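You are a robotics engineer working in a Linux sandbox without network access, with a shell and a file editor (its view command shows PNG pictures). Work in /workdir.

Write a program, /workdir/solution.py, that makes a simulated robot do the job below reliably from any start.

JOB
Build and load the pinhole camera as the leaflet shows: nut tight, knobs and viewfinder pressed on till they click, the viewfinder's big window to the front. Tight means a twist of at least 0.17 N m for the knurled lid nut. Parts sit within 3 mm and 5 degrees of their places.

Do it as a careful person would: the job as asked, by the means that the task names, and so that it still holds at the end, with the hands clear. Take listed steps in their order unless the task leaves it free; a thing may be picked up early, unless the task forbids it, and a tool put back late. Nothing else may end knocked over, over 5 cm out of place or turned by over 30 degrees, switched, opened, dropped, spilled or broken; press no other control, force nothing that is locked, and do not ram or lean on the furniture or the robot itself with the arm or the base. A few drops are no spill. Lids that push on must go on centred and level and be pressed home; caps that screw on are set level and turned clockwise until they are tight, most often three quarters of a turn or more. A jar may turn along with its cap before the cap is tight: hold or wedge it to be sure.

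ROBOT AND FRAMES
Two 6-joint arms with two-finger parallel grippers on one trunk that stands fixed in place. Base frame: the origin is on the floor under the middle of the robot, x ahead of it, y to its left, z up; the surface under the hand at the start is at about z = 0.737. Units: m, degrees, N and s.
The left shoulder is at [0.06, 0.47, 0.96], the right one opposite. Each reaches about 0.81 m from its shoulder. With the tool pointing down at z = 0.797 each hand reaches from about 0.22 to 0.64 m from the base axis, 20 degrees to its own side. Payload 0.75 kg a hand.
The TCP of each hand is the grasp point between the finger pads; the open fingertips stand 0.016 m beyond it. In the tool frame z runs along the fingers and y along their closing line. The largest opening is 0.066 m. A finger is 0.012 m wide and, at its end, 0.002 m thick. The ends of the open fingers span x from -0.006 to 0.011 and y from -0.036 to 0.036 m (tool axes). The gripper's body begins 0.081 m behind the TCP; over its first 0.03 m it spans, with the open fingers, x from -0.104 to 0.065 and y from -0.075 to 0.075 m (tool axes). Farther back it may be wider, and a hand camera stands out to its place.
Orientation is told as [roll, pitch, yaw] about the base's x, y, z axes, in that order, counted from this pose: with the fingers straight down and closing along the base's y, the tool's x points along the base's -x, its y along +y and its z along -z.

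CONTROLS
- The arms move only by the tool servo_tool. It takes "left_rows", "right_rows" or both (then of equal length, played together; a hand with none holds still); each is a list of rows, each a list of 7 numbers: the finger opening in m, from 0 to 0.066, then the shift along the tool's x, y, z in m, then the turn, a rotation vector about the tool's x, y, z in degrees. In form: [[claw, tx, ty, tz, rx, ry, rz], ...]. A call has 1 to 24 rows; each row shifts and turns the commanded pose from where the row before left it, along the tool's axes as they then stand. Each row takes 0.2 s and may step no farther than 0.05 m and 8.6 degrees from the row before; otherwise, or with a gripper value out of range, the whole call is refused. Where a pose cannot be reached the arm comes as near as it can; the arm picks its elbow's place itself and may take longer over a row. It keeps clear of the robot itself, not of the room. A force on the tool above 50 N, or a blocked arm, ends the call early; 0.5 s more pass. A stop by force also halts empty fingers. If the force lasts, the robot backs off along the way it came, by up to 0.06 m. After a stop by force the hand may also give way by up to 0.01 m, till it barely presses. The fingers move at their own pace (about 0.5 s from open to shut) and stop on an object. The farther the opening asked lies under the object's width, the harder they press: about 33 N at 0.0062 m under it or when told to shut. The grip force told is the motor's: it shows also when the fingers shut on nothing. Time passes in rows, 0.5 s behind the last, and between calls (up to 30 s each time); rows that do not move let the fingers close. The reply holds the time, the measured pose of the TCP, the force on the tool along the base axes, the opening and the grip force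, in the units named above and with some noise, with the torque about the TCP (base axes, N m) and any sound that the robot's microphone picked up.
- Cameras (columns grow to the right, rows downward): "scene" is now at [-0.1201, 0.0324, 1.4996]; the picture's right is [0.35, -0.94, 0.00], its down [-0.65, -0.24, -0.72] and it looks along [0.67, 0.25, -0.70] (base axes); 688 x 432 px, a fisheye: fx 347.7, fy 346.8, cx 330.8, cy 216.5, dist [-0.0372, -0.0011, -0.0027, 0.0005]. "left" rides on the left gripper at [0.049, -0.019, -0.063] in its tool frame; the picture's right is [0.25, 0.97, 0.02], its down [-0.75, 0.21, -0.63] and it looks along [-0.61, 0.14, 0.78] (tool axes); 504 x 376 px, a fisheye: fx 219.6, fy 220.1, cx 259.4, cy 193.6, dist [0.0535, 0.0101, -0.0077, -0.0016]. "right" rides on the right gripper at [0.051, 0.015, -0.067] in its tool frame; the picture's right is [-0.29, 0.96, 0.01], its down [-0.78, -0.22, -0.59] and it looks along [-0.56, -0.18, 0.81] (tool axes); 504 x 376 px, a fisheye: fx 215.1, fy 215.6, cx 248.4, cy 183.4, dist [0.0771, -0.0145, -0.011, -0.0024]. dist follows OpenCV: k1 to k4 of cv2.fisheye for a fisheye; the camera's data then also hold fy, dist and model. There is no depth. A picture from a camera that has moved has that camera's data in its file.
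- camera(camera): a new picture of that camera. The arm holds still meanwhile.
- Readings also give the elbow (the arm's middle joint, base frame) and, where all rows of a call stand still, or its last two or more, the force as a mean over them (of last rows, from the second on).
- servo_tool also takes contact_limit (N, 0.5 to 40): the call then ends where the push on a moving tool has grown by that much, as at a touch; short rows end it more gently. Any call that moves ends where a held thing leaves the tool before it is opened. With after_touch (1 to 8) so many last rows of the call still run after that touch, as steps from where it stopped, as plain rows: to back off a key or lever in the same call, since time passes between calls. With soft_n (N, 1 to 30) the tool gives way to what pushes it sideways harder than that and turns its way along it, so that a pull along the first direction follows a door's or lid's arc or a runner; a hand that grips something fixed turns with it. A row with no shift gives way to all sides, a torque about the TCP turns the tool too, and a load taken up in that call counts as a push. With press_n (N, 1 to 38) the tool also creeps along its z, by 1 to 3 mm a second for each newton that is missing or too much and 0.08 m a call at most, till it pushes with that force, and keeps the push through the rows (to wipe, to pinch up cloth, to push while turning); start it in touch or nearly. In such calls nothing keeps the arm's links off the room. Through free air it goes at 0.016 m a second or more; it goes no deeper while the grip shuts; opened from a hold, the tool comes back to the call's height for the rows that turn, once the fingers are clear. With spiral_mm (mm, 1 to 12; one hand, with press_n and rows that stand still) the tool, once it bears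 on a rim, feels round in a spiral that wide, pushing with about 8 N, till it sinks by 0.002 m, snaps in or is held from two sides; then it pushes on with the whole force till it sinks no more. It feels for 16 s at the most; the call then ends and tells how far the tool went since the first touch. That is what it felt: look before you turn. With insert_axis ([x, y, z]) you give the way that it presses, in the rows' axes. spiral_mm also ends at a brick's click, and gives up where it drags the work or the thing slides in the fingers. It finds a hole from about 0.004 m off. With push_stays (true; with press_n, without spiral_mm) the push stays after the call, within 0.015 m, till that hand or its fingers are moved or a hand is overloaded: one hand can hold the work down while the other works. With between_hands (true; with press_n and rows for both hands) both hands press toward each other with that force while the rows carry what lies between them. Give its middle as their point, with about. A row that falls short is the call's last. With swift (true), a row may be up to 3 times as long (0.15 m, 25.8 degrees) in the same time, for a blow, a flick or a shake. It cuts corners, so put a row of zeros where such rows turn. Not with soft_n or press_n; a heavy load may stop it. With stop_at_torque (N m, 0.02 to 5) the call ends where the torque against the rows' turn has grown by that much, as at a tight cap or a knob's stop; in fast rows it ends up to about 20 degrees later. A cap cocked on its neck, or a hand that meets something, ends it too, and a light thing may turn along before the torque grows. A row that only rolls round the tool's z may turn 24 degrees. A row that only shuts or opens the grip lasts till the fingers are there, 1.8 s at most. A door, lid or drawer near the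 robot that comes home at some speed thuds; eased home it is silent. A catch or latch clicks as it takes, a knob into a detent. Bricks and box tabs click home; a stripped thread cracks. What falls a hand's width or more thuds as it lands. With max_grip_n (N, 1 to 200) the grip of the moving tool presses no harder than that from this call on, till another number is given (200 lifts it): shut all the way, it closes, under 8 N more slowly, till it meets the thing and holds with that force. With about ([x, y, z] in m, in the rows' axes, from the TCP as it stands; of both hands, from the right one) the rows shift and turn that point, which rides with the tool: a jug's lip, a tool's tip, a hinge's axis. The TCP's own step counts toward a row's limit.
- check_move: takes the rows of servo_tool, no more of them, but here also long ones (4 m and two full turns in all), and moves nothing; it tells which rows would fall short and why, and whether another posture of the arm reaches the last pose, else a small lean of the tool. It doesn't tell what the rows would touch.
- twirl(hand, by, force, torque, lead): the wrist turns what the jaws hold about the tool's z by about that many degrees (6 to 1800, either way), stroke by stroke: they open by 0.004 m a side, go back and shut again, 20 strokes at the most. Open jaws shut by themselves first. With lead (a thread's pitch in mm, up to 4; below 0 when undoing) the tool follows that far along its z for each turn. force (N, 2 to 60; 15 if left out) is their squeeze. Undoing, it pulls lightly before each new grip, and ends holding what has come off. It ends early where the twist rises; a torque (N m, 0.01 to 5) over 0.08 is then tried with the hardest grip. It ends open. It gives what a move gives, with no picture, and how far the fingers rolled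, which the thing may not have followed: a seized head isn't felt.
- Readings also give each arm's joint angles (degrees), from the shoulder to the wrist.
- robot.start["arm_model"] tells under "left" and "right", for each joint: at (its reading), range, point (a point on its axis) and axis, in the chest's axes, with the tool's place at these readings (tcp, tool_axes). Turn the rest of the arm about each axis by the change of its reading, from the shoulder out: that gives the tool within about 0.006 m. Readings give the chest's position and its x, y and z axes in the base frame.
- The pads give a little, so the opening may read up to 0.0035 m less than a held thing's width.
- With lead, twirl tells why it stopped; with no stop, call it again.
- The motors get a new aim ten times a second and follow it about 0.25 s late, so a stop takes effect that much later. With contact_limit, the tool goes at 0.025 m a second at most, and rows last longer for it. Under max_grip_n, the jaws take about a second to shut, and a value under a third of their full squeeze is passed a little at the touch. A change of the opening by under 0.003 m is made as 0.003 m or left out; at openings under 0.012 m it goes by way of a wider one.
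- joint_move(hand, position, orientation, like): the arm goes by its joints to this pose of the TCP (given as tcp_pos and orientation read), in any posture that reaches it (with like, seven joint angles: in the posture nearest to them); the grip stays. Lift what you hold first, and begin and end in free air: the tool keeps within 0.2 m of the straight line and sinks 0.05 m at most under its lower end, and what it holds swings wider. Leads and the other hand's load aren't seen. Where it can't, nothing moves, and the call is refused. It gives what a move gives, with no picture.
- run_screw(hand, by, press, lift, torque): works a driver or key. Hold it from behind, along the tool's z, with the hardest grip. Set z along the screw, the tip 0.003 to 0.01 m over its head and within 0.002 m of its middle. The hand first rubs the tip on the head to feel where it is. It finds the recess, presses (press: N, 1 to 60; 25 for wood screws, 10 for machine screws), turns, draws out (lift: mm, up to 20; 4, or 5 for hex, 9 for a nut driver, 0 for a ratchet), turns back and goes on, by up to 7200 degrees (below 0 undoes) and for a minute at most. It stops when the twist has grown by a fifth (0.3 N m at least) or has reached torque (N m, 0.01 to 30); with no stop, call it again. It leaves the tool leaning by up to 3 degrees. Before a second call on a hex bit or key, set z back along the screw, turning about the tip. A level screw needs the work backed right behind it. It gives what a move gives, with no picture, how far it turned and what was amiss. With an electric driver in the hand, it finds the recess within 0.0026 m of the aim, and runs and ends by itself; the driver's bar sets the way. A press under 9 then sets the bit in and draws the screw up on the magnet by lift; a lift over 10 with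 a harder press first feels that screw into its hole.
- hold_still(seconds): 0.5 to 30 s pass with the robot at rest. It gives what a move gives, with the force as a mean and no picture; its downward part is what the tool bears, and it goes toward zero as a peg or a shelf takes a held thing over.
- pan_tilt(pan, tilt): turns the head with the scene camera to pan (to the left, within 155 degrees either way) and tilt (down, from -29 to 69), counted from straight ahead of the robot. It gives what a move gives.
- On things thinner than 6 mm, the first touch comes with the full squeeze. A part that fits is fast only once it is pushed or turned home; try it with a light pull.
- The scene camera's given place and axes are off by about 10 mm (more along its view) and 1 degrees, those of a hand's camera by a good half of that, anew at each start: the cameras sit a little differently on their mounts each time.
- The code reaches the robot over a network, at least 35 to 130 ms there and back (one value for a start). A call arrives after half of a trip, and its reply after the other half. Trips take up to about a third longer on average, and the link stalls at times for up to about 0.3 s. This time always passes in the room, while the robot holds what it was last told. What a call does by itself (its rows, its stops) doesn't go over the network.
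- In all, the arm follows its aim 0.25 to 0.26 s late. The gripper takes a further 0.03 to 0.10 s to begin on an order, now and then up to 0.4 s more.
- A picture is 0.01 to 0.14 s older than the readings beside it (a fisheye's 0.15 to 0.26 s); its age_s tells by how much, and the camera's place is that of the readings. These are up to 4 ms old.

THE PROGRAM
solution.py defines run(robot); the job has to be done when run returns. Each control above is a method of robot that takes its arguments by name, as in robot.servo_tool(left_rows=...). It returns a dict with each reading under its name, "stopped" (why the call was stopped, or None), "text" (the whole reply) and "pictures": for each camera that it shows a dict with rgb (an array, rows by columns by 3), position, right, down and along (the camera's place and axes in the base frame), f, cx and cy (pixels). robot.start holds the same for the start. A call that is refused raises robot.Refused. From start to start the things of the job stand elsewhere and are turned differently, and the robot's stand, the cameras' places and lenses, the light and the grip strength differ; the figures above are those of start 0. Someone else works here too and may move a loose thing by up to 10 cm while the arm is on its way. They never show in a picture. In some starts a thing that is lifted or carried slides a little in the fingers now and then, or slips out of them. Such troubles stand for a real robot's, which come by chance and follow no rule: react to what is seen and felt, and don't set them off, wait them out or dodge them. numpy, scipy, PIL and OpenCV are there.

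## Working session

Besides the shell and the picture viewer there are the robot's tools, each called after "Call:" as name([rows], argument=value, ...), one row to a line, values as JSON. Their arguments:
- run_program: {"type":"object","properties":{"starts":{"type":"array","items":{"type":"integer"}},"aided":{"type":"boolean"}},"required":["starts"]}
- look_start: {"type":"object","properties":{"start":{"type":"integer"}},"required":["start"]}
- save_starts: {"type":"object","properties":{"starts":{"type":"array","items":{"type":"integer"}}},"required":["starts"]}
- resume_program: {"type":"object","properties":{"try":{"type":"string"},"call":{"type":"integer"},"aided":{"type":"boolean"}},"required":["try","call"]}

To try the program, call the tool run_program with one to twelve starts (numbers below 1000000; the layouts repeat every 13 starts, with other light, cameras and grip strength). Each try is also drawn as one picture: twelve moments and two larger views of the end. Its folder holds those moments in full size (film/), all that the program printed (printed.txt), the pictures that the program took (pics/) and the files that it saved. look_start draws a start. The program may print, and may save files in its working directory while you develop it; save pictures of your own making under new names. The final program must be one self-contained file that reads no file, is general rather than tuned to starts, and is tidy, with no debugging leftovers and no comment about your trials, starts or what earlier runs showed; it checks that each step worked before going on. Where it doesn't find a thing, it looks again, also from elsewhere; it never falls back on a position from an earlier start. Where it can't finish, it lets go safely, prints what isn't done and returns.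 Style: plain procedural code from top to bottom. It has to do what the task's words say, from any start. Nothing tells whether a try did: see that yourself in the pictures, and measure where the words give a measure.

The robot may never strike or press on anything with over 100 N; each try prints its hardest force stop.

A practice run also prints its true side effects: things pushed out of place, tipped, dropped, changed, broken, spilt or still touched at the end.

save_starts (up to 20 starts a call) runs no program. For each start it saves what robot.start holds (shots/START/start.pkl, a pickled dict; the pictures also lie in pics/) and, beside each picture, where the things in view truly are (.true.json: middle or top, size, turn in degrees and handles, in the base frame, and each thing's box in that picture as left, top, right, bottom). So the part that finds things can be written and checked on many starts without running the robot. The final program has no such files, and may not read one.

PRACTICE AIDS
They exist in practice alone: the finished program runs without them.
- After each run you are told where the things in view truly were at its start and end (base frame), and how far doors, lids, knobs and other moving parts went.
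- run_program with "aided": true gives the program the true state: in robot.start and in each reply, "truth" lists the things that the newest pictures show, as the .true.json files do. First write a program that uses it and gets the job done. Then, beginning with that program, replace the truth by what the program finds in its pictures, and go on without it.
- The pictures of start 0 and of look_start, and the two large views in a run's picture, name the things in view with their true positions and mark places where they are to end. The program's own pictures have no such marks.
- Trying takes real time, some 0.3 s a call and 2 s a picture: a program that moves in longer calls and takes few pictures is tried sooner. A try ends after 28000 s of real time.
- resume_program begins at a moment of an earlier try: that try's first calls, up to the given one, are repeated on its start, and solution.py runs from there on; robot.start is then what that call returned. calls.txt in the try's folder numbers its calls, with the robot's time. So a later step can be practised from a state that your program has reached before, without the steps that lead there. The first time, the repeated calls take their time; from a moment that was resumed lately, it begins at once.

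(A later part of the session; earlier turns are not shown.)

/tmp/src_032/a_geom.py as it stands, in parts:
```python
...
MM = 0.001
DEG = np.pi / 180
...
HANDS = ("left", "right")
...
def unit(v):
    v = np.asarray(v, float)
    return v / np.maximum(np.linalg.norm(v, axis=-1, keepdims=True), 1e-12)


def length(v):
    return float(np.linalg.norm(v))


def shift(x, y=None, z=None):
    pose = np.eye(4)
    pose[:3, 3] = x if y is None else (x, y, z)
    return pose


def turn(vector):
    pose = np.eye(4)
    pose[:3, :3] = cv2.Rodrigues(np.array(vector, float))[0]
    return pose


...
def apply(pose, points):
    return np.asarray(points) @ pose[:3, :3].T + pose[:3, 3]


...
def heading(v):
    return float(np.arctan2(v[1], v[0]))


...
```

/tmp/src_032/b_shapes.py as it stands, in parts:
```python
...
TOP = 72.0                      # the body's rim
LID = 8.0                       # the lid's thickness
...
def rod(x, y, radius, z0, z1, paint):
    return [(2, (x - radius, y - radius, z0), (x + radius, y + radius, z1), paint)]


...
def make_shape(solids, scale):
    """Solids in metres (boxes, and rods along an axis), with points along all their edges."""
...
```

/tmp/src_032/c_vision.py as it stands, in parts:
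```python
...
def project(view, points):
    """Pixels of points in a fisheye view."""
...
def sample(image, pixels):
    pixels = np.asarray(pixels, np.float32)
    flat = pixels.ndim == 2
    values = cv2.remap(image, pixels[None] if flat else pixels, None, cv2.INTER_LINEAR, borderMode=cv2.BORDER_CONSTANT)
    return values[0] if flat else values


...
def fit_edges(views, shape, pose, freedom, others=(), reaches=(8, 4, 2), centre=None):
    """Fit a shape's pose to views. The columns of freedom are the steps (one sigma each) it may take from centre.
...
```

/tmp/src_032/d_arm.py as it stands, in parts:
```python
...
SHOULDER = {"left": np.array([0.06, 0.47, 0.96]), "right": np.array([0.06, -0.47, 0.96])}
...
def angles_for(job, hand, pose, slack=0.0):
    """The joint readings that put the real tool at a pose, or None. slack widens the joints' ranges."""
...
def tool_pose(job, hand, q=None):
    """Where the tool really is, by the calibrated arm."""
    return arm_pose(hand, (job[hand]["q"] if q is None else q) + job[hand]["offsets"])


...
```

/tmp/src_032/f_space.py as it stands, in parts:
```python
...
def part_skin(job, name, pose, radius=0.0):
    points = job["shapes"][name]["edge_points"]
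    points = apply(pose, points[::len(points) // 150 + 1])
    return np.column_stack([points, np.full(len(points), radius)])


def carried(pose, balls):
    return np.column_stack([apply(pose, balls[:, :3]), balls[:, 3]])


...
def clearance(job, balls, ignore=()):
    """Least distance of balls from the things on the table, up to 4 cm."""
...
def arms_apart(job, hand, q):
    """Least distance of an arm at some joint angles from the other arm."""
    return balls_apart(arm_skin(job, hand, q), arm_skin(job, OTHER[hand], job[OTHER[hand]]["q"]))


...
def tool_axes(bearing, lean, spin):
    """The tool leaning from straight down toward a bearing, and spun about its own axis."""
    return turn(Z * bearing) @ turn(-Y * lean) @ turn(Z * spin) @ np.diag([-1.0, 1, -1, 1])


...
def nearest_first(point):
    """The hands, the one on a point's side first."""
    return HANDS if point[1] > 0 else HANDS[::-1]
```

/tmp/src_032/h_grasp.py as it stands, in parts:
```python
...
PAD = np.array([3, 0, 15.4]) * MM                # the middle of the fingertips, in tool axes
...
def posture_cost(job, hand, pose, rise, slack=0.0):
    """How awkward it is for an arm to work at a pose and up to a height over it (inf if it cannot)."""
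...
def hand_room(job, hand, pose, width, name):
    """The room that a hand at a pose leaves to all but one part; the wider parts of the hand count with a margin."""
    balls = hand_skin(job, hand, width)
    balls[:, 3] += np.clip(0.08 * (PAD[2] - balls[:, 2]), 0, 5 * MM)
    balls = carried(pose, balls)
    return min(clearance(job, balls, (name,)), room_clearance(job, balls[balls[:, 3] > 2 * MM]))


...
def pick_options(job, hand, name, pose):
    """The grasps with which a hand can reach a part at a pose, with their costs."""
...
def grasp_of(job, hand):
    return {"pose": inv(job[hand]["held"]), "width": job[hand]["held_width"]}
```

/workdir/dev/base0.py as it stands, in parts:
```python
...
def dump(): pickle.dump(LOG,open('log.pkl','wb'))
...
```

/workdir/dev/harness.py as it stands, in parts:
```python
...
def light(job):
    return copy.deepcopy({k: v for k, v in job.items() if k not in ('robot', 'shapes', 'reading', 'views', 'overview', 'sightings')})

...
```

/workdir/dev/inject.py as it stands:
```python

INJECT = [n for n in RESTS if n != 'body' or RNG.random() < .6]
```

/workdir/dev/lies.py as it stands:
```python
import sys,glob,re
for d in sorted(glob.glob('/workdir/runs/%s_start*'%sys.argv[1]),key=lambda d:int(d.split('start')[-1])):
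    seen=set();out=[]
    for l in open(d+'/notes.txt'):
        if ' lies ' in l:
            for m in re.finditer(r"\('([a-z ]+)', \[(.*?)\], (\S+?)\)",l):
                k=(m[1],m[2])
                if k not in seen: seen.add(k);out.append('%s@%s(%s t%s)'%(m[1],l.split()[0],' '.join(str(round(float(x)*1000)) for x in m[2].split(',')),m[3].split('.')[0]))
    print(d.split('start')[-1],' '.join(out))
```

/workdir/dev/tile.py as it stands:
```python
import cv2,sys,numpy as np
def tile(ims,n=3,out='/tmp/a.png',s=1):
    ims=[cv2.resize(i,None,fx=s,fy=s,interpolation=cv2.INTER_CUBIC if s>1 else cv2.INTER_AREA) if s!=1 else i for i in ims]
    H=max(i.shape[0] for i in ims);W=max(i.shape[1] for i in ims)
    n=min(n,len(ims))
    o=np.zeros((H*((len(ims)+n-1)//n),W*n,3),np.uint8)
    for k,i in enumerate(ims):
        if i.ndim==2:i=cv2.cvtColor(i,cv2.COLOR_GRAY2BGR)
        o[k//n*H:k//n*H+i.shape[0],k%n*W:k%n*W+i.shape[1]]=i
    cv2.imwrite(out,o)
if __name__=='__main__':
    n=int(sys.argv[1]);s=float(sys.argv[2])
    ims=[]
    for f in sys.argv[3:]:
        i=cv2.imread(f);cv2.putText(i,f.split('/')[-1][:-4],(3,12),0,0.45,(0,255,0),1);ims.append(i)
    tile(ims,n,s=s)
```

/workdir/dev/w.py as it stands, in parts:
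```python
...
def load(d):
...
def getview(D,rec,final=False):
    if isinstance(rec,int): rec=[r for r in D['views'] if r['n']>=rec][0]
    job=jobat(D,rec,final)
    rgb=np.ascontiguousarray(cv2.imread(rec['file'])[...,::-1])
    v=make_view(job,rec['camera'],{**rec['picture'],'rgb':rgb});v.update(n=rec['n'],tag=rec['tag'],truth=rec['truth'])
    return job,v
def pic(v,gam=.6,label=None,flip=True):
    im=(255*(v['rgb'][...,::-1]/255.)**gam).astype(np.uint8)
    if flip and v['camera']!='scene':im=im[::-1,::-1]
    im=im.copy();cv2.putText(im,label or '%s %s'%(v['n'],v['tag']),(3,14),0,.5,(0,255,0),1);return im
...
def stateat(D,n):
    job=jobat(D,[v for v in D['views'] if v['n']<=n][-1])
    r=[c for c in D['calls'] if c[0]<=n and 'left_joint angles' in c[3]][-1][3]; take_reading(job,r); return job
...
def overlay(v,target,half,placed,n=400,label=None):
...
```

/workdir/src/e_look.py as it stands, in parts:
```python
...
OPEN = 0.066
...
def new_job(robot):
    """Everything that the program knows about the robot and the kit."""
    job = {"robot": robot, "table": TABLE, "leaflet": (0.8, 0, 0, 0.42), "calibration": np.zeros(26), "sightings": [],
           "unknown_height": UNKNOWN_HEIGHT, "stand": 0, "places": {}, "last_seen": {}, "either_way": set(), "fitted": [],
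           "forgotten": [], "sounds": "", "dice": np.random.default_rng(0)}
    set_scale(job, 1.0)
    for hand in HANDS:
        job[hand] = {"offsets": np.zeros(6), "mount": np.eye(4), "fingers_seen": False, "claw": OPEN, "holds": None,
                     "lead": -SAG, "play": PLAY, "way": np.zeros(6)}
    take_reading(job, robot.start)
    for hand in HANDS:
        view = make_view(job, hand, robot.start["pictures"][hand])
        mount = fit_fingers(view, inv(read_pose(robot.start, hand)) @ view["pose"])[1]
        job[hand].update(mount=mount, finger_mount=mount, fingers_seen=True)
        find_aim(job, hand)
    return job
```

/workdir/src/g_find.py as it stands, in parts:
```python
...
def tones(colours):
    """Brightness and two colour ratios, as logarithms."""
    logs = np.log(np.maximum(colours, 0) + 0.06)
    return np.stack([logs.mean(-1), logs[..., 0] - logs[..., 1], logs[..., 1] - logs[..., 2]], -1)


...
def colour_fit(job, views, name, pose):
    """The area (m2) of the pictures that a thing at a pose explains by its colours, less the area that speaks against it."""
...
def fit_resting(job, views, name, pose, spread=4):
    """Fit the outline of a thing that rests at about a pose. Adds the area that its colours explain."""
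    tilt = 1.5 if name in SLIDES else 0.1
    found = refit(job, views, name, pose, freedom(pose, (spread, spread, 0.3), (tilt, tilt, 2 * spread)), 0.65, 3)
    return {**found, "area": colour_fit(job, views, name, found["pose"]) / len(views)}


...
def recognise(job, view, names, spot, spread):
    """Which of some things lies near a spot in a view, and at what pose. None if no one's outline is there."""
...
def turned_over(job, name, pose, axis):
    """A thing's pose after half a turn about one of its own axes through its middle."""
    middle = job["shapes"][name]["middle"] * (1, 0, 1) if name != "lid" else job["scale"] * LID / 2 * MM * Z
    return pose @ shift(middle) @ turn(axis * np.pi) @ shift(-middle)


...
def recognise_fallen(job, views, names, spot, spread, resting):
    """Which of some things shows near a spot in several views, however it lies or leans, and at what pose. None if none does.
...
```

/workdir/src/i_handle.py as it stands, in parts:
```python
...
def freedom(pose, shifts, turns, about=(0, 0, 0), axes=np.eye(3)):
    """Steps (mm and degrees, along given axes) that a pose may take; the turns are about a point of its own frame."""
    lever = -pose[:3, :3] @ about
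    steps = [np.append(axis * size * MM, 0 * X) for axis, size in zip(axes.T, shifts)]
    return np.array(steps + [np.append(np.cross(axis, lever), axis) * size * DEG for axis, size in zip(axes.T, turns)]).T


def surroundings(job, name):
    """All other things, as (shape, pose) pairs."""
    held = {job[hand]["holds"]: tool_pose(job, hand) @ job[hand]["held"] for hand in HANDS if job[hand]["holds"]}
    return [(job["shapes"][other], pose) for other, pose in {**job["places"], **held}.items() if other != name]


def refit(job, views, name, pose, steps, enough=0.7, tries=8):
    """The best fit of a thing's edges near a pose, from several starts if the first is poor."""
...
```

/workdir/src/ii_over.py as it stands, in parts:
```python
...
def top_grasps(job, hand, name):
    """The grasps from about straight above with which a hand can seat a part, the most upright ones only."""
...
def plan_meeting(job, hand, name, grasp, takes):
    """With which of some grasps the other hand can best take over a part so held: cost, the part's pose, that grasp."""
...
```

```bash
cd /workdir && python3 dev/lies.py 034; cat > /tmp/v1.py <<'E'
exec(open('/workdir/dev/w.py').read())
ims=[]
for run,ns in (('034_91',[1121]),('034_96',[616]),('034_92',[791,793,797]),('034_93',[475,1205]),('034_95',[140]),('034_98',[170])):
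    D=load(run)
    for n in ns:
        job,v=getview(D,n); ims.append(pic(v,label='%s %d'%(run,v['n'])))
tile(ims,3)
E
python3 /tmp/v1.py
```

```text
91 mask@198(532 292 756 t90) plate@383(507 21 738 t90) plate@428(489 104 738 t90) shutter@598(537 182 742 t90) shutter@646(458 180 742 t90) film@783(620 211 770 t0) spool@883(435 -7 770 t0) lid@996(672 -257 745 t0) nut@1121(672 -98 748 t90) knob@1322(653 -157 752 t180) second knob@1322(521 -343 752 t180) knob@1441(316 61 822 t0) second knob@1441(441 -204 752 t180) finder@1561(547 175 748 t0)
92 mask@214(627 272 757 t90) plate@349(609 416 740 t90) shutter@470(487 228 742 t84) film@586(600 41 771 t0) spool@684(379 -37 771 t0) lid@793(643 -332 756 t7) lid@1001(316 471 1132 t155) lid@1149(337 35 903 t143) nut@1266(450 -4 746 t0) nut@1402(260 -469 1106 t3) knob@1549(577 -235 758 t0) second knob@1549(566 -265 772 t0) knob@1702(255 -471 1105 t33) second knob@1702(292 -54 873 t35) knob@1791(289 -65 875 t36) second knob@1791(256 -469 1105 t32) knob@1828(377 -240 748 t64) knob@1870(376 -239 751 t91) knob@2294(305 53 837 t7) finder@2356(560 198 750 t0)
93 body@157(434 -195 797 t0) mask@261(472 257 787 t0) plate@390(424 257 787 t2) shutter@602(376 258 789 t0) film@791(557 422 782 t0) spool@891(488 138 782 t0) lid@995(661 -184 756 t0) nut@1141(581 -75 755 t0) knob@1268(338 -225 784 t180) second knob@1268(563 -215 768 t0) finder@1999(554 180 760 t0)
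94 mask@210(470 187 751 t90) plate@347(405 88 750 t90) plate@396(372 88 750 t90) shutter@529(405 325 770 t90) shutter@605(411 326 770 t90) film@713(287 -161 761 t90) spool@835(493 -84 761 t90) lid@963(384 -158 756 t0) nut@1047(543 -22 755 t0) knob@1146(544 -211 763 t180) second knob@1146(642 -202 767 t0) knob@1272(317 59 830 t0) second knob@1272(605 -181 776 t64) finder@1372(446 113 758 t90)
95 body@140(365 77 778 t90)
96 mask@186(560 309 758 t90) plate@355(528 332 776 t4) shutter@479(557 296 759 t84) film@616(618 82 752 t90) spool@747(377 146 752 t90) lid@862(562 -176 748 t0) nut@947(532 -56 747 t0) knob@1049(581 -90 755 t180) second knob@1049(469 -189 758 t0) knob@1160(324 48 818 t0) second knob@1160(468 -188 758 t0) finder@1264(475 83 751 t0)
97 mask@170(544 403 751 t104) plate@301(490 26 742 t90) shutter@475(436 180 744 t84) film@663(713 321 773 t0) spool@760(713 -264 773 t0) lid@857(492 116 748 t0) lid@881(479 189 748 t0) nut@966(393 -16 747 t0) knob@1070(539 -191 759 t0) second knob@1070(656 -173 752 t91) knob@1183(324 61 825 t0) second knob@1183(541 -190 782 t0) finder@1301(584 221 752 t0)
98 body@170(512 41 776 t90)
```

View /tmp/a.png

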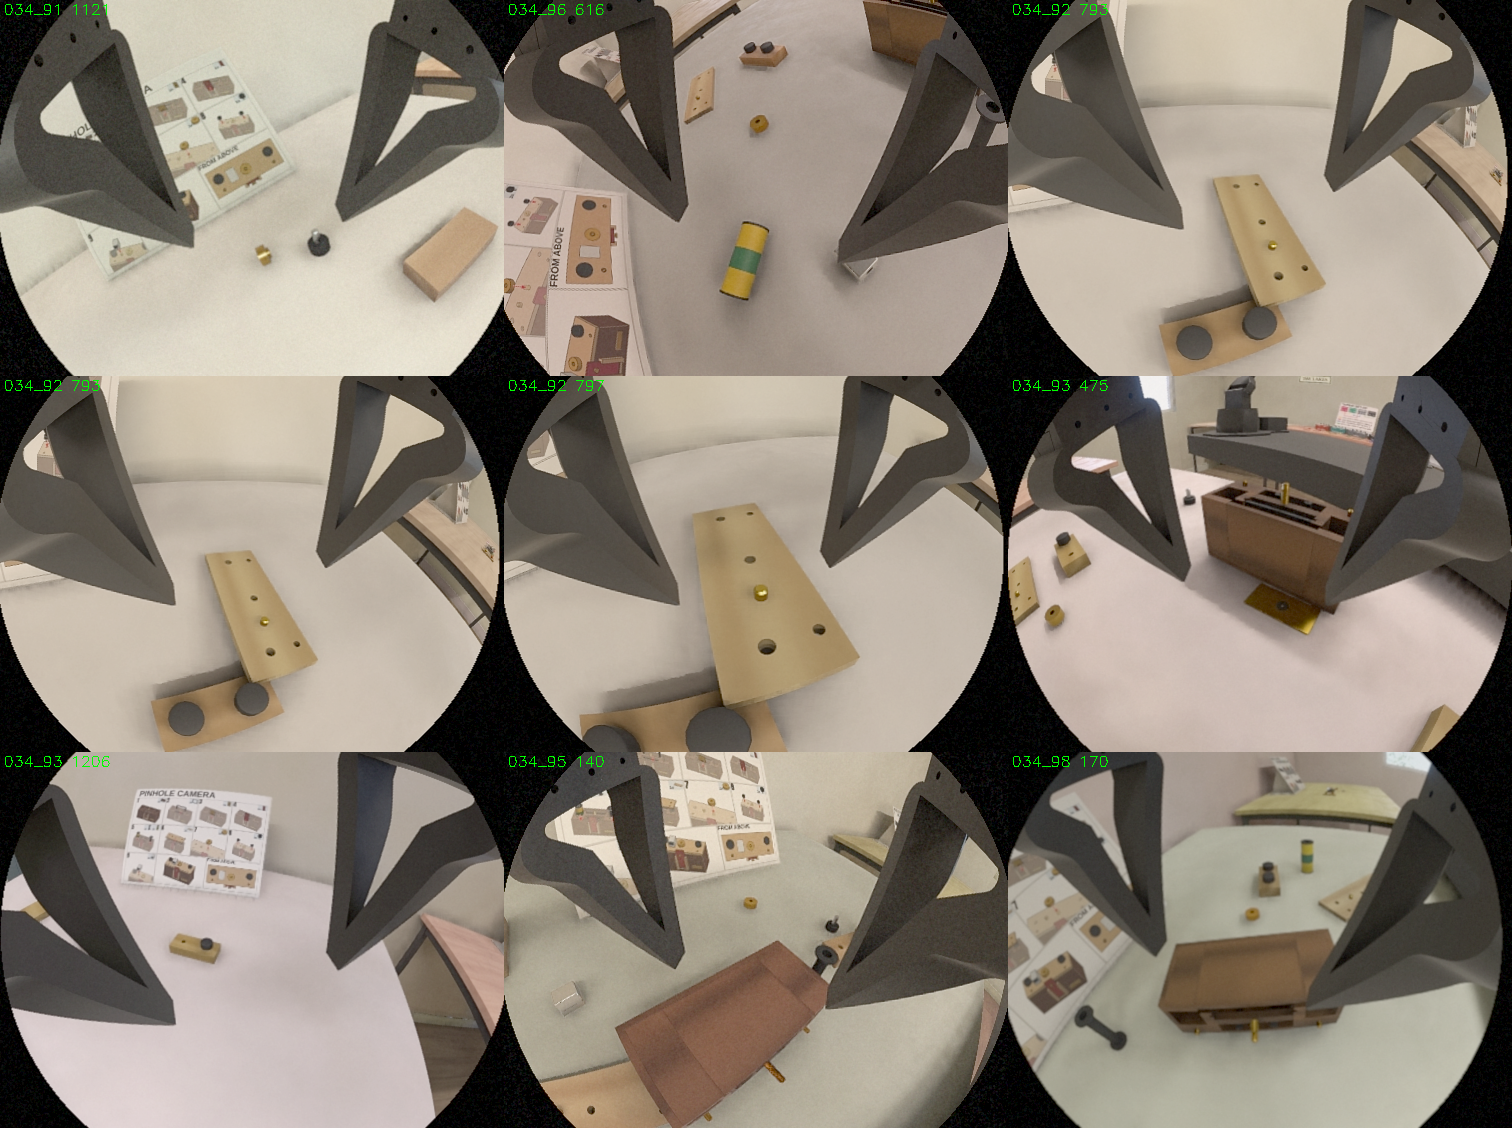

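```bash
cd /workdir && cat > /tmp/v2.py <<'E'
exec(open('/workdir/dev/w.py').read())
import collections
for run,n,name in (('034_91',1125,'nut'),('034_96',620,'film'),('034_93',479,'plate')):
    D=load(run)
    m=int([l for l in D['notes'] if ' spot ' in l and "('%s'"%name in l and int(l.split()[0])<n][-1].split()[0])
    job,v=getview(D,m); l=[l for l in D['notes'] if l.startswith('%d  spot'%m)][0]; print(l)
    sp=np.array([float(x) for x in l[l.index('[')+1:l.index(']')].split()])*MM
    f=recognise(job,v,[name],sp,0.04); job['places'][name]=f['pose']; job['unknown_height']=0
    print({k:np.round(p[:2,3]/MM).tolist() for k,p in job['places'].items()}, 'axis',np.round(f['pose'][:3,2],2))
    skin = part_skin(job, name, job["places"][name])
    middle, top = apply(job["places"][name], job["shapes"][name]["middle"]), np.percentile(skin[:, 2], 75)
    flat, room = np.ptp(skin[:, 2]) < 0.016, min(4 * MM, clearance(job, skin, (name,)) - MM)
    C=collections.Counter()
    for lean, side in sorted(np.mgrid[0:53:7.5, -90:91:30].reshape(2, -1).T, key=length):
        for hand, spin in [(hand, spin) for hand in nearest_first(middle) for spin in (0, 180, 90, -90)]:
            bearing = heading(middle - SHOULDER[hand]) + side * DEG
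            away = turn(Z * bearing)[:3, 0]
            over = shift(*middle[:2], top + (6 if flat else -8) * MM) @ tool_axes(bearing, lean * DEG, spin * DEG) @ shift(-PAD)
            tools = (shift(behind * away) @ over for behind in np.arange(0, 0.08, 0.005))
            tool = next((tool for tool in tools if hand_room(job, hand, tool, 0, None) > 2 * MM), None)
            r0=posture_cost(job,hand,over,0.04)<np.inf
            if not r0: C['unreach0']+=1; continue
            if tool is None: C['noroom']+=1; continue
            if posture_cost(job,hand,tool,0.04)==np.inf: C['unreach %d'%(length((tool-over)[:3,3])/MM//10*10)]+=1; continue
            path = [shift(-drawn * away) for drawn in (0, 0.03, 0.06, 0.09)]
            C[str((all(posture_cost(job, hand, step @ tool, 0.04) < np.inf for step in path),all(hand_room(job, hand, step @ tool, 0, name) > MM for step in path),all(clearance(job, carried(step, skin), (name,)) > room for step in path)))]+=1
    print(C); print('opts',[len(pick_options(job,h,name,f['pose'])) for h in HANDS])
    pickle.dump(light(job),open('/tmp/job_%s.pkl'%name,'wb'))
D=load('034_97'); job=stateat(D,502); hand,taker='left','right';name='shutter'
c,pose,take=plan_meeting(job,hand,name,grasp_of(job,hand),top_grasps(job,taker,name))
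for back in (0,.02,.04,.06,.08):
  for w in (OPEN,take['width']+.022,take['width']+.002):
    job[taker]['width']=w
    q=angles_for(job, taker, tool_pose(job, hand) @ job[hand]["held"] @ take["pose"] @ shift(-back * Z), 5 * DEG); print(back,round(w,3),q is not None and round(arms_apart(job,taker,q),4),end=' | ')
print(c,take['width'])
E
python3 /tmp/v2.py
```

```text
1121  spot [ 675.   -103.    745.03] 33.8 2 ('nut', 0.71, 205, -0.0)
{'leaflet': [798.0, -13.0], 'slide holder': [529.0, 297.0], 'knob holder': [564.0, -253.0], 'knob': [643.0, -134.0], 'second knob': [517.0, -346.0], 'finder': [562.0, 194.0], 'body': [328.0, -0.0], 'nut': [670.0, -99.0]} axis [-0.02 -1.    0.  ]
Counter({'unreach0': 445, 'noroom': 3})
opts [0, 3]
616  spot [621.    80.   749.67] 55.3 1 ('film', 0.79, 802, -0.0)
{'leaflet': [763.0, 106.0], 'slide holder': [533.0, 330.0], 'lid': [601.0, -240.0], 'knob holder': [477.0, -208.0], 'knob': [486.0, -227.0], 'second knob': [469.0, -188.0], 'finder': [544.0, 122.0], 'spool': [418.0, 113.0], 'nut': [549.0, -56.0], 'body': [329.0, -3.0], 'film': [600.0, 59.0]} axis [ 0.65  0.76 -0.  ]
Counter({'unreach0': 420, 'noroom': 14, 'unreach 40': 7, 'unreach 50': 3, 'unreach 60': 3, 'unreach 30': 1})
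opts [37, 0]
475  spot [393.    41.   753.76] 67.3 2 ('plate', 0.8, 357, -0.0)
{'leaflet': [734.0, -17.0], 'lid': [655.0, -192.0], 'slide holder': [422.0, 256.0], 'shutter': [375.0, 256.0], 'knob holder': [551.0, -198.0], 'knob': [331.0, -229.0], 'film': [558.0, 419.0], 'spool': [487.0, 133.0], 'finder': [552.0, 176.0], 'nut': [578.0, -81.0], 'second knob': [557.0, -221.0], 'body': [333.0, 0.0], 'plate': [379.0, 15.0]} axis [-0.31  0.95 -0.05]
Counter({'noroom': 271, 'unreach0': 142, '(True, False, False)': 21, 'unreach 50': 6, 'unreach 70': 4, 'unreach 60': 2, 'unreach 40': 1, '(True, False, True)': 1})
opts [69, 68]
0 0.066 -0.0159 | 0 0.026 -0.0006 | 0 0.006 0.002 | 0.02 0.066 -0.0072 | 0.02 0.026 0.0055 | 0.02 0.006 0.008 | 0.04 0.066 0.0014 | 0.04 0.026 0.0187 | 0.04 0.006 0.0249 | 0.06 0.066 0.0113 | 0.06 0.026 0.0287 | 0.06 0.006 0.0371 | 0.08 0.066 0.0208 | 0.08 0.026 0.0382 | 0.08 0.006 0.0469 | 1.3370793869826154 0.0041805902161127974
```

```bash
cd /workdir && cat > /tmp/v3.py <<'E'
exec(open('/workdir/dev/w.py').read())
ims=[]
for run,n,sp in (('034_95',140,(408,50)),('034_98',170,(546,41)),('034_98',195,(534,38))):
    D=load(run); job,v=getview(D,n); spot=np.array([sp[0]*MM,sp[1]*MM,job['table']])
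    f=recognise(job,v,['body'],spot,0.06)
    out=[]
    for flip in (0,1):
        p=f['pose']@shift(36.7*MM*job['scale']*Z)@turn(Y*np.pi*flip)@shift(-36.7*MM*job['scale']*Z)
        g=fit_resting(job,[v],'body',p); print(run,n,flip,round(g['share'],3),g['count'],round(g['area']*1e6),np.round(p[:3,1],1),np.round(p[:3,2],1)); out.append(g)
    ims.append(overlay(v,apply(f['pose'],.036*Z),.11,[(job['shapes']['body'],out[1]['pose'],surroundings(job,'body'))],500))
D=load('034_92'); recs=[r for r in D['views'] if r['n']<=793][-2:]; vs=[getview(D,r)[1] for r in recs]; job=getview(D,793)[0]
spot=np.array([.639,-.328,.7469])
f=recognise_fallen(job,vs,['lid'],spot,.054,[])
for ax in (0*X,X,Y,Z):
    s=turned_over(job,'lid',f['pose'],ax)
    g=refit(job,vs,'lid',s,freedom(s,(3,3,3),(6,6,6),job['shapes']['lid']['middle']),.65,2); print(ax,round(g['share'],3),g['count'],round(colour_fit(job,vs,'lid',g['pose'])/2*1e6),np.round(g['pose'][2,2],2))
    if ax[1]: ims.append(overlay(vs[1],apply(f['pose'],.0*Z),.08,[(job['shapes']['lid'],g['pose'],surroundings(job,'lid'))],500))
tile(ims,4)
E
python3 /tmp/v3.py
```

```text
034_95 140 0 0.921 214 9678 [0. 0. 1.] [ 1.   0.3 -0. ]
034_95 140 1 0.898 220 9152 [0. 0. 1.] [-1.  -0.3  0. ]
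034_98 170 0 0.959 254 14091 [-0. -0.  1.] [ 0.3 -1.  -0. ]
034_98 170 1 0.815 504 13257 [-0. -0.  1.] [-0.3  1.   0. ]
034_98 195 0 0.9 250 14235 [0. 0. 1.] [ 0.3 -1.   0. ]
034_98 195 1 0.879 372 13197 [0. 0. 1.] [-0.3  1.  -0. ]
[0. 0. 0.] 0.925 704 6742 -0.99
[1. 0. 0.] 0.731 737 6343 0.99
[0. 1. 0.] 0.924 736 6530 0.99
[0. 0. 1.] 0.766 703 6602 -0.99
```

View /tmp/a.png

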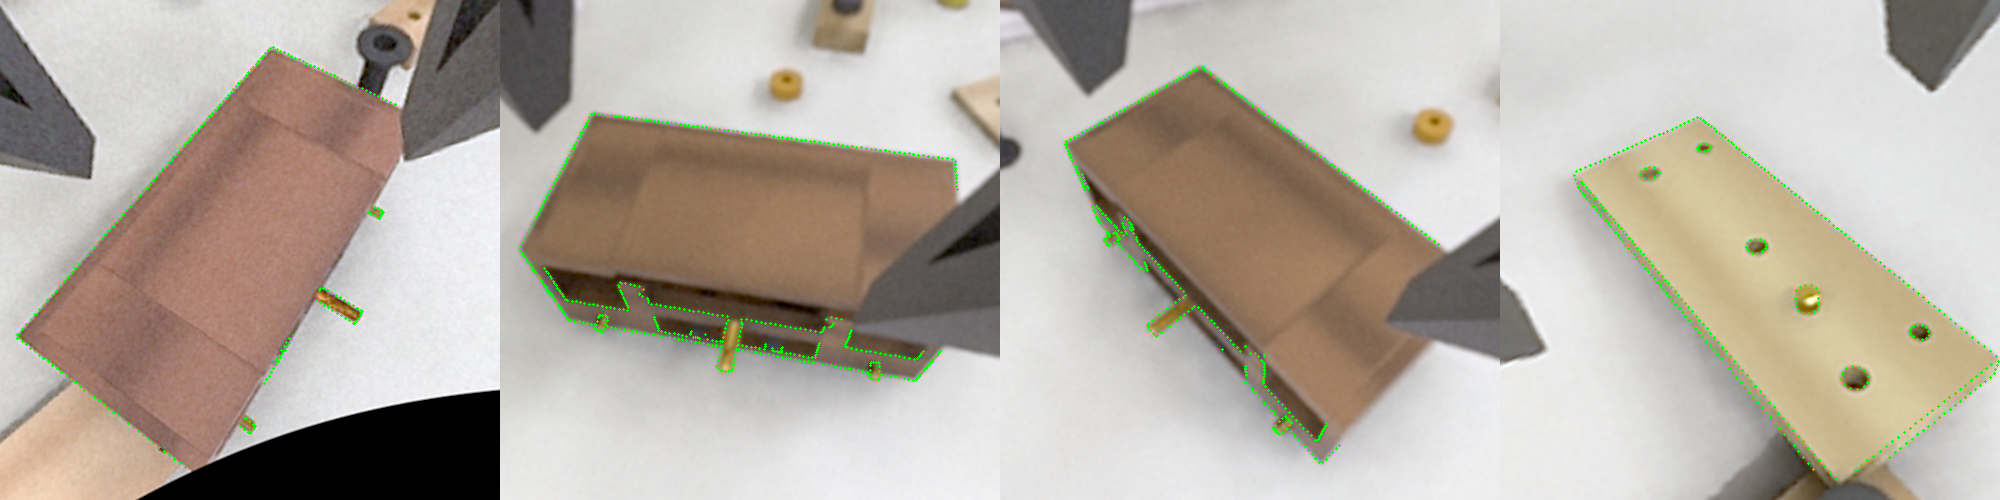

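```bash
cd /workdir && cat dev/slips.py; for r in 026 027 028 029 030 031 032 033; do timeout 250 python3 dev/slips.py $r 2>&1 | tail -12 | cut -c1-200; done
```

```text
exec(open('/workdir/dev/w.py').read())
for d in sorted(glob.glob('/workdir/runs/0*_start*')):
    if d.split('/')[-1][:3] < sys.argv[1] or not os.path.exists(d+'/dev.pkl'): continue
    D=pickle.load(open(d+'/dev.pkl','rb'))
    closes=[(int(l.split()[0]),l.split()[2]) for l in D['notes'] if ' closed ' in l]
    out=[]
    for k,nm,kw,r in D['calls']:
        if r.get('stopped') and 'left the tool' in r['stopped']:
            c=[x for x in closes if x[0]<=k]
            if not c: continue
            h='left' if 'left_rows' in kw else 'right'
            r0=[x for x in D['calls'] if x[0]==c[-1][0]][0][3]
            p=np.array(r[h+'_tcp_pos'])-r0[h+'_tcp_pos']
            out.append('%s#%d +%dcalls dt%.0f dxy%d dz%d t%d'%(c[-1][1],len(c),k-c[-1][0],r['clock']-r0['clock'],length(p[:2])*1000,p[2]*1000,r['clock']))
    print(d.split('/')[-1].replace('_start','_'),len(closes),'; '.join(out),end=' | ' if not out else '\n')
029_50 17 lid#9 +1calls dt4 dxy0 dz23 t1090
029_51 12  | 029_52 15  | 029_53 11  | 029_54 3 mask#3 +3calls dt8 dxy283 dz128 t496
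029_56 20 mask#5 +3calls dt5 dxy0 dz123 t577; lid#12 +2calls dt6 dxy0 dz125 t1311
029_59 2  | 029_62 13 body#1 +8calls dt22 dxy231 dz61 t292
030_59 2  | 031_44 11  | 031_48 13 lid#8 +1calls dt3 dxy1 dz20 t1247
031_54 15  | 031_55 16 nut#10 +1calls dt4 dxy1 dz21 t1533
031_57 11  | 031_58 12  | 031_59 7  | 031_60 2 mask#2 +3calls dt10 dxy402 dz77 t442
031_61 12  | 031_62 14  | 031_63 17 lid#9 +2calls dt6 dxy57 dz101 t1305
031_64 15 body#1 +8calls dt19 dxy142 dz62 t247
032_60 12  | 032_65 16  | 032_66 11  | 032_68 14  | 032_69 15  | 032_70 11  | 032_71 12  | 032_74 12  | 032_75 12  | 032_76 15  | 033_54 15  | 033_59 12  | 033_71 13 body#1 +4calls dt8 dxy4 dz73 t243
033_81 14  | 033_83 12  | 033_85 12  | 033_86 12  | 033_87 12  | 034_91 27  | 034_92 33  | 034_93 27  | 034_94 33 shutter#12 +2calls dt5 dxy3 dz72 t1300
034_95 11  | 034_96 24  | 034_97 32  | 034_98 2  | 
029_50 17 lid#9 +1calls dt4 dxy0 dz23 t1090
029_51 12  | 029_52 15  | 029_53 11  | 029_54 3 mask#3 +3calls dt8 dxy283 dz128 t496
029_56 20 mask#5 +3calls dt5 dxy0 dz123 t577; lid#12 +2calls dt6 dxy0 dz125 t1311
029_59 2  | 029_62 13 body#1 +8calls dt22 dxy231 dz61 t292
030_59 2  | 031_44 11  | 031_48 13 lid#8 +1calls dt3 dxy1 dz20 t1247
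031_54 15  | 031_55 16 nut#10 +1calls dt4 dxy1 dz21 t1533
031_57 11  | 031_58 12  | 031_59 7  | 031_60 2 mask#2 +3calls dt10 dxy402 dz77 t442
031_61 12  | 031_62 14  | 031_63 17 lid#9 +2calls dt6 dxy57 dz101 t1305
031_64 15 body#1 +8calls dt19 dxy142 dz62 t247
032_60 12  | 032_65 16  | 032_66 11  | 032_68 14  | 032_69 15  | 032_70 11  | 032_71 12  | 032_74 12  | 032_75 12  | 032_76 15  | 033_54 15  | 033_59 12  | 033_71 13 body#1 +4calls dt8 dxy4 dz73 t243
033_81 14  | 033_83 12  | 033_85 12  | 033_86 12  | 033_87 12  | 034_91 27  | 034_92 33  | 034_93 27  | 034_94 33 shutter#12 +2calls dt5 dxy3 dz72 t1300
034_95 11  | 034_96 24  | 034_97 32  | 034_98 2  | 
029_50 17 lid#9 +1calls dt4 dxy0 dz23 t1090
029_51 12  | 029_52 15  | 029_53 11  | 029_54 3 mask#3 +3calls dt8 dxy283 dz128 t496
029_56 20 mask#5 +3calls dt5 dxy0 dz123 t577; lid#12 +2calls dt6 dxy0 dz125 t1311
029_59 2  | 029_62 13 body#1 +8calls dt22 dxy231 dz61 t292
030_59 2  | 031_44 11  | 031_48 13 lid#8 +1calls dt3 dxy1 dz20 t1247
031_54 15  | 031_55 16 nut#10 +1calls dt4 dxy1 dz21 t1533
031_57 11  | 031_58 12  | 031_59 7  | 031_60 2 mask#2 +3calls dt10 dxy402 dz77 t442
031_61 12  | 031_62 14  | 031_63 17 lid#9 +2calls dt6 dxy57 dz101 t1305
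031_64 15 body#1 +8calls dt19 dxy142 dz62 t247
032_60 12  | 032_65 16  | 032_66 11  | 032_68 14  | 032_69 15  | 032_70 11  | 032_71 12  | 032_74 12  | 032_75 12  | 032_76 15  | 033_54 15  | 033_59 12  | 033_71 13 body#1 +4calls dt8 dxy4 dz73 t243
033_81 14  | 033_83 12  | 033_85 12  | 033_86 12  | 033_87 12  | 034_91 27  | 034_92 33  | 034_93 27  | 034_94 33 shutter#12 +2calls dt5 dxy3 dz72 t1300
034_95 11  | 034_96 24  | 034_97 32  | 034_98 2  | 
029_50 17 lid#9 +1calls dt4 dxy0 dz23 t1090
029_51 12  | 029_52 15  | 029_53 11  | 029_54 3 mask#3 +3calls dt8 dxy283 dz128 t496
029_56 20 mask#5 +3calls dt5 dxy0 dz123 t577; lid#12 +2calls dt6 dxy0 dz125 t1311
029_59 2  | 029_62 13 body#1 +8calls dt22 dxy231 dz61 t292
030_59 2  | 031_44 11  | 031_48 13 lid#8 +1calls dt3 dxy1 dz20 t1247
031_54 15  | 031_55 16 nut#10 +1calls dt4 dxy1 dz21 t1533
031_57 11  | 031_58 12  | 031_59 7  | 031_60 2 mask#2 +3calls dt10 dxy402 dz77 t442
031_61 12  | 031_62 14  | 031_63 17 lid#9 +2calls dt6 dxy57 dz101 t1305
031_64 15 body#1 +8calls dt19 dxy142 dz62 t247
032_60 12  | 032_65 16  | 032_66 11  | 032_68 14  | 032_69 15  | 032_70 11  | 032_71 12  | 032_74 12  | 032_75 12  | 032_76 15  | 033_54 15  | 033_59 12  | 033_71 13 body#1 +4calls dt8 dxy4 dz73 t243
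033_81 14  | 033_83 12  | 033_85 12  | 033_86 12  | 033_87 12  | 034_91 27  | 034_92 33  | 034_93 27  | 034_94 33 shutter#12 +2calls dt5 dxy3 dz72 t1300
034_95 11  | 034_96 24  | 034_97 32  | 034_98 2  | 
030_59 2  | 031_44 11  | 031_48 13 lid#8 +1calls dt3 dxy1 dz20 t1247
031_54 15  | 031_55 16 nut#10 +1calls dt4 dxy1 dz21 t1533
031_57 11  | 031_58 12  | 031_59 7  | 031_60 2 mask#2 +3calls dt10 dxy402 dz77 t442
031_61 12  | 031_62 14  | 031_63 17 lid#9 +2calls dt6 dxy57 dz101 t1305
031_64 15 body#1 +8calls dt19 dxy142 dz62 t247
032_60 12  | 032_65 16  | 032_66 11  | 032_68 14  | 032_69 15  | 032_70 11  | 032_71 12  | 032_74 12  | 032_75 12  | 032_76 15  | 033_54 15  | 033_59 12  | 033_71 13 body#1 +4calls dt8 dxy4 dz73 t243
033_81 14  | 033_83 12  | 033_85 12  | 033_86 12  | 033_87 12  | 034_91 27  | 034_92 33  | 034_93 27  | 034_94 33 shutter#12 +2calls dt5 dxy3 dz72 t1300
034_95 11  | 034_96 24  | 034_97 32  | 034_98 2  | 
031_44 11  | 031_48 13 lid#8 +1calls dt3 dxy1 dz20 t1247
031_54 15  | 031_55 16 nut#10 +1calls dt4 dxy1 dz21 t1533
031_57 11  | 031_58 12  | 031_59 7  | 031_60 2 mask#2 +3calls dt10 dxy402 dz77 t442
031_61 12  | 031_62 14  | 031_63 17 lid#9 +2calls dt6 dxy57 dz101 t1305
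031_64 15 body#1 +8calls dt19 dxy142 dz62 t247
032_60 12  | 032_65 16  | 032_66 11  | 032_68 14  | 032_69 15  | 032_70 11  | 032_71 12  | 032_74 12  | 032_75 12  | 032_76 15  | 033_54 15  | 033_59 12  | 033_71 13 body#1 +4calls dt8 dxy4 dz73 t243
033_81 14  | 033_83 12  | 033_85 12  | 033_86 12  | 033_87 12  | 034_91 27  | 034_92 33  | 034_93 27  | 034_94 33 shutter#12 +2calls dt5 dxy3 dz72 t1300
034_95 11  | 034_96 24  | 034_97 32  | 034_98 2  | 
032_60 12  | 032_65 16  | 032_66 11  | 032_68 14  | 032_69 15  | 032_70 11  | 032_71 12  | 032_74 12  | 032_75 12  | 032_76 15  | 033_54 15  | 033_59 12  | 033_71 13 body#1 +4calls dt8 dxy4 dz73 t243
033_81 14  | 033_83 12  | 033_85 12  | 033_86 12  | 033_87 12  | 034_91 27  | 034_92 33  | 034_93 27  | 034_94 33 shutter#12 +2calls dt5 dxy3 dz72 t1300
034_95 11  | 034_96 24  | 034_97 32  | 034_98 2  | 
033_54 15  | 033_59 12  | 033_71 13 body#1 +4calls dt8 dxy4 dz73 t243
033_81 14  | 033_83 12  | 033_85 12  | 033_86 12  | 033_87 12  | 034_91 27  | 034_92 33  | 034_93 27  | 034_94 33 shutter#12 +2calls dt5 dxy3 dz72 t1300
034_95 11  | 034_96 24  | 034_97 32  | 034_98 2  | 
```

```bash
cd /workdir && cat > /tmp/v4.py <<'E'
exec(open('/workdir/dev/w.py').read())
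note=lambda *a:None
PEGS = {"body": rod(0, -2.5, 2.9, TOP, 90.1, "brass"), "lid": rod(-29, 0, 3.3, LID, 13, "brass")}
def ev(job,views,name,pose,peg=None):
    peg=make_shape(peg or PEGS[name],job['scale'])
    f=fit_edges(views,peg,pose,freedom(pose,(.5,.5,.5),(.01,.01,.01)),[(job['shapes'][name],pose)]+surroundings(job,name),(2,2))
    c=apply(pose,peg['middle']); 
    out=[]
    for v in views:
        a=unit(c-v['pose'][:3,3]); r=unit(np.cross(a,Z)); d=np.cross(a,r); g=np.mgrid[-1:1:13j,-1:1:13j].reshape(2,-1).T*4.5*MM
        t=tones(sample(cv2.GaussianBlur(v['image'],(0,0),.8),project(v,c+g[:,:1]*r+g[:,1:]*d))); out.append(np.round(t.std(0)*100).astype(int).tolist())
    return round(f['share'],2),f['count'],out
for d in sorted(glob.glob('/workdir/runs/03[234]_start*')):
    if not os.path.exists(d+'/dev.pkl'): continue
    D=load(d)
    for l in [l for l in D['notes'] if ' spot ' in l and ("('lid'" in l or "('body'" in l)][:2]:
        name='lid' if "('lid'" in l else 'body'
        job,v=getview(D,int(l.split()[0])); sp=np.array([float(x) for x in l[l.index('[')+1:l.index(']')].split()])*MM
        job['places'].pop(name,None)
        f=recognise(job,v,[name],sp,0.06)
        if not f: continue
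        h=(36.7 if name=='body' else 4)*MM*job['scale']
        other=ev(job,[v],name,f['pose'],rod(29, 0, 3.3, LID, 13, "brass")) if name=='lid' else ev(job,[v],name,f['pose']@shift(h*Z)@turn(Y*np.pi)@shift(-h*Z))
        print(d[-11:],name,round(f['share'],2),ev(job,[v],name,f['pose']),other)
E
python3 /tmp/v4.py
```

```text
032_start60 lid 0.97 (0.99, 12, [[22, 3, 25]]) (0.0, 37, [[2, 1, 1]])
032_start65 lid 0.95 (0.0, 30, [[16, 3, 20]]) (0.0, 43, [[2, 1, 1]])
032_start66 lid 0.87 (0.0, 28, [[22, 5, 21]]) (0.0, 39, [[1, 1, 0]])
032_start68 lid 0.94 (0.0, 37, [[23, 5, 22]]) (0.0, 28, [[1, 1, 1]])
032_start68 lid 0.97 (0.0, 25, [[23, 4, 21]]) (0.01, 27, [[2, 1, 1]])
032_start69 lid 0.97 (0.97, 23, [[17, 4, 20]]) (0.3, 17, [[3, 1, 1]])
032_start70 lid 0.96 (0.0, 38, [[21, 5, 22]]) (0.11, 28, [[2, 1, 1]])
032_start71 lid 0.81 (0.0, 29, [[16, 3, 20]]) (0.0, 30, [[1, 0, 0]])
032_start74 lid 0.87 (0.95, 19, [[8, 2, 9]]) (0.0, 26, [[1, 0, 0]])
032_start75 lid 0.96 (0.96, 17, [[17, 4, 22]]) (0.05, 39, [[1, 1, 1]])
032_start76 lid 0.91 (0.98, 17, [[16, 3, 19]]) (0.0, 39, [[1, 1, 0]])
033_start54 lid 0.98 (0.0, 29, [[17, 3, 23]]) (0.16, 30, [[2, 1, 1]])
033_start59 lid 0.97 (0.99, 15, [[20, 5, 23]]) (0.0, 21, [[1, 1, 1]])
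033_start71 lid 0.8 (0.0, 29, [[19, 3, 20]]) (0.0, 30, [[1, 0, 0]])
033_start71 body 0.88 (0.94, 33, [[51, 4, 15]]) (0.0, 0, [[56, 3, 4]])
033_start81 lid 0.95 (0.0, 39, [[26, 3, 27]]) (0.0, 28, [[2, 1, 1]])
033_start83 lid 0.91 (0.0, 37, [[20, 5, 17]]) (0.03, 17, [[2, 1, 1]])
033_start85 lid 0.96 (0.96, 19, [[18, 3, 14]]) (0.0, 30, [[1, 0, 0]])
033_start86 lid 0.96 (0.0, 29, [[17, 3, 16]]) (0.14, 25, [[2, 1, 0]])
033_start87 lid 0.96 (0.98, 20, [[12, 3, 17]]) (0.0, 37, [[1, 0, 0]])
034_start91 lid 0.96 (0.0, 30, [[20, 4, 26]]) (0.02, 42, [[4, 2, 1]])
034_start91 lid 0.94 (0.0, 30, [[25, 4, 29]]) (0.12, 30, [[2, 1, 1]])
034_start92 lid 0.92 (0.99, 14, [[21, 3, 26]]) (0.0, 37, [[1, 1, 1]])
034_start92 lid 0.6 (0.49, 20, [[28, 5, 24]]) (0.0, 37, [[1, 1, 1]])
034_start93 lid 0.98 (0.0, 29, [[18, 3, 23]]) (0.04, 30, [[3, 1, 1]])
034_start93 body 0.9 (0.91, 33, [[48, 9, 19]]) (0.0, 0, [[29, 4, 2]])
034_start94 lid 0.98 (0.0, 39, [[30, 6, 31]]) (0.01, 28, [[2, 1, 0]])
034_start94 lid 0.97 (0.99, 14, [[24, 5, 28]]) (0.01, 22, [[2, 1, 1]])
034_start95 lid 0.98 (0.0, 30, [[26, 5, 28]]) (0.35, 31, [[2, 1, 1]])
034_start95 body 0.91 (0.0, 0, [[5, 2, 2]]) (0.87, 37, [[48, 22, 42]])
034_start96 lid 0.91 (0.0, 39, [[14, 3, 13]]) (0.16, 27, [[3, 1, 1]])
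034_start96 lid 0.92 (0.0, 36, [[18, 3, 13]]) (0.17, 26, [[3, 1, 1]])
034_start97 lid 0.95 (0.96, 27, [[14, 3, 20]]) (0.0, 26, [[1, 1, 0]])
034_start97 lid 0.97 (0.97, 16, [[21, 5, 20]]) (0.03, 29, [[1, 0, 0]])
034_start98 lid 0.84 (0.98, 22, [[16, 2, 18]]) (0.0, 29, [[1, 0, 1]])
034_start98 body 0.96 (0.0, 0, [[4, 1, 2]]) (0.71, 40, [[30, 7, 33]])
```

```bash
cd /workdir && wc -l src/*.py dev/harness.py dev/inject.py && ls && cat build.py
```

```text
    79 src/a_geom.py
    97 src/b_shapes.py
   163 src/c_vision.py
   246 src/d_arm.py
   188 src/e_look.py
   245 src/f_space.py
   227 src/g_find.py
   261 src/gg_survey.py
   158 src/h_grasp.py
   319 src/i_handle.py
    66 src/ii_over.py
   231 src/j_seat.py
   210 src/k_fasten.py
   168 src/m_main.py
   113 dev/harness.py
     2 dev/inject.py
  2773 total
build.py
dev
lay.py
n
pics
runs
s
shots
solution.py
src
start0
import sys,glob
src=''.join(open(f).read().rstrip('\n')+'\n\n\n' for f in sorted(glob.glob('/workdir/src/*.py')))
if len(sys.argv)>1:
    src=src.replace('def run(robot)','def main(robot)')+open('/workdir/dev/harness.py').read()
    for f in sys.argv[1:]:
        if f!='dev': src+=open(f).read()
else:
    import re
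    src='\n'.join(l for l in src.split('\n') if not re.match(r'\s*note\(',l)).rstrip('\n')+'\n'
compile(src,'solution.py','exec')
open('/workdir/solution.py','w').write(src);print(src.count('\n'),'lines')
```

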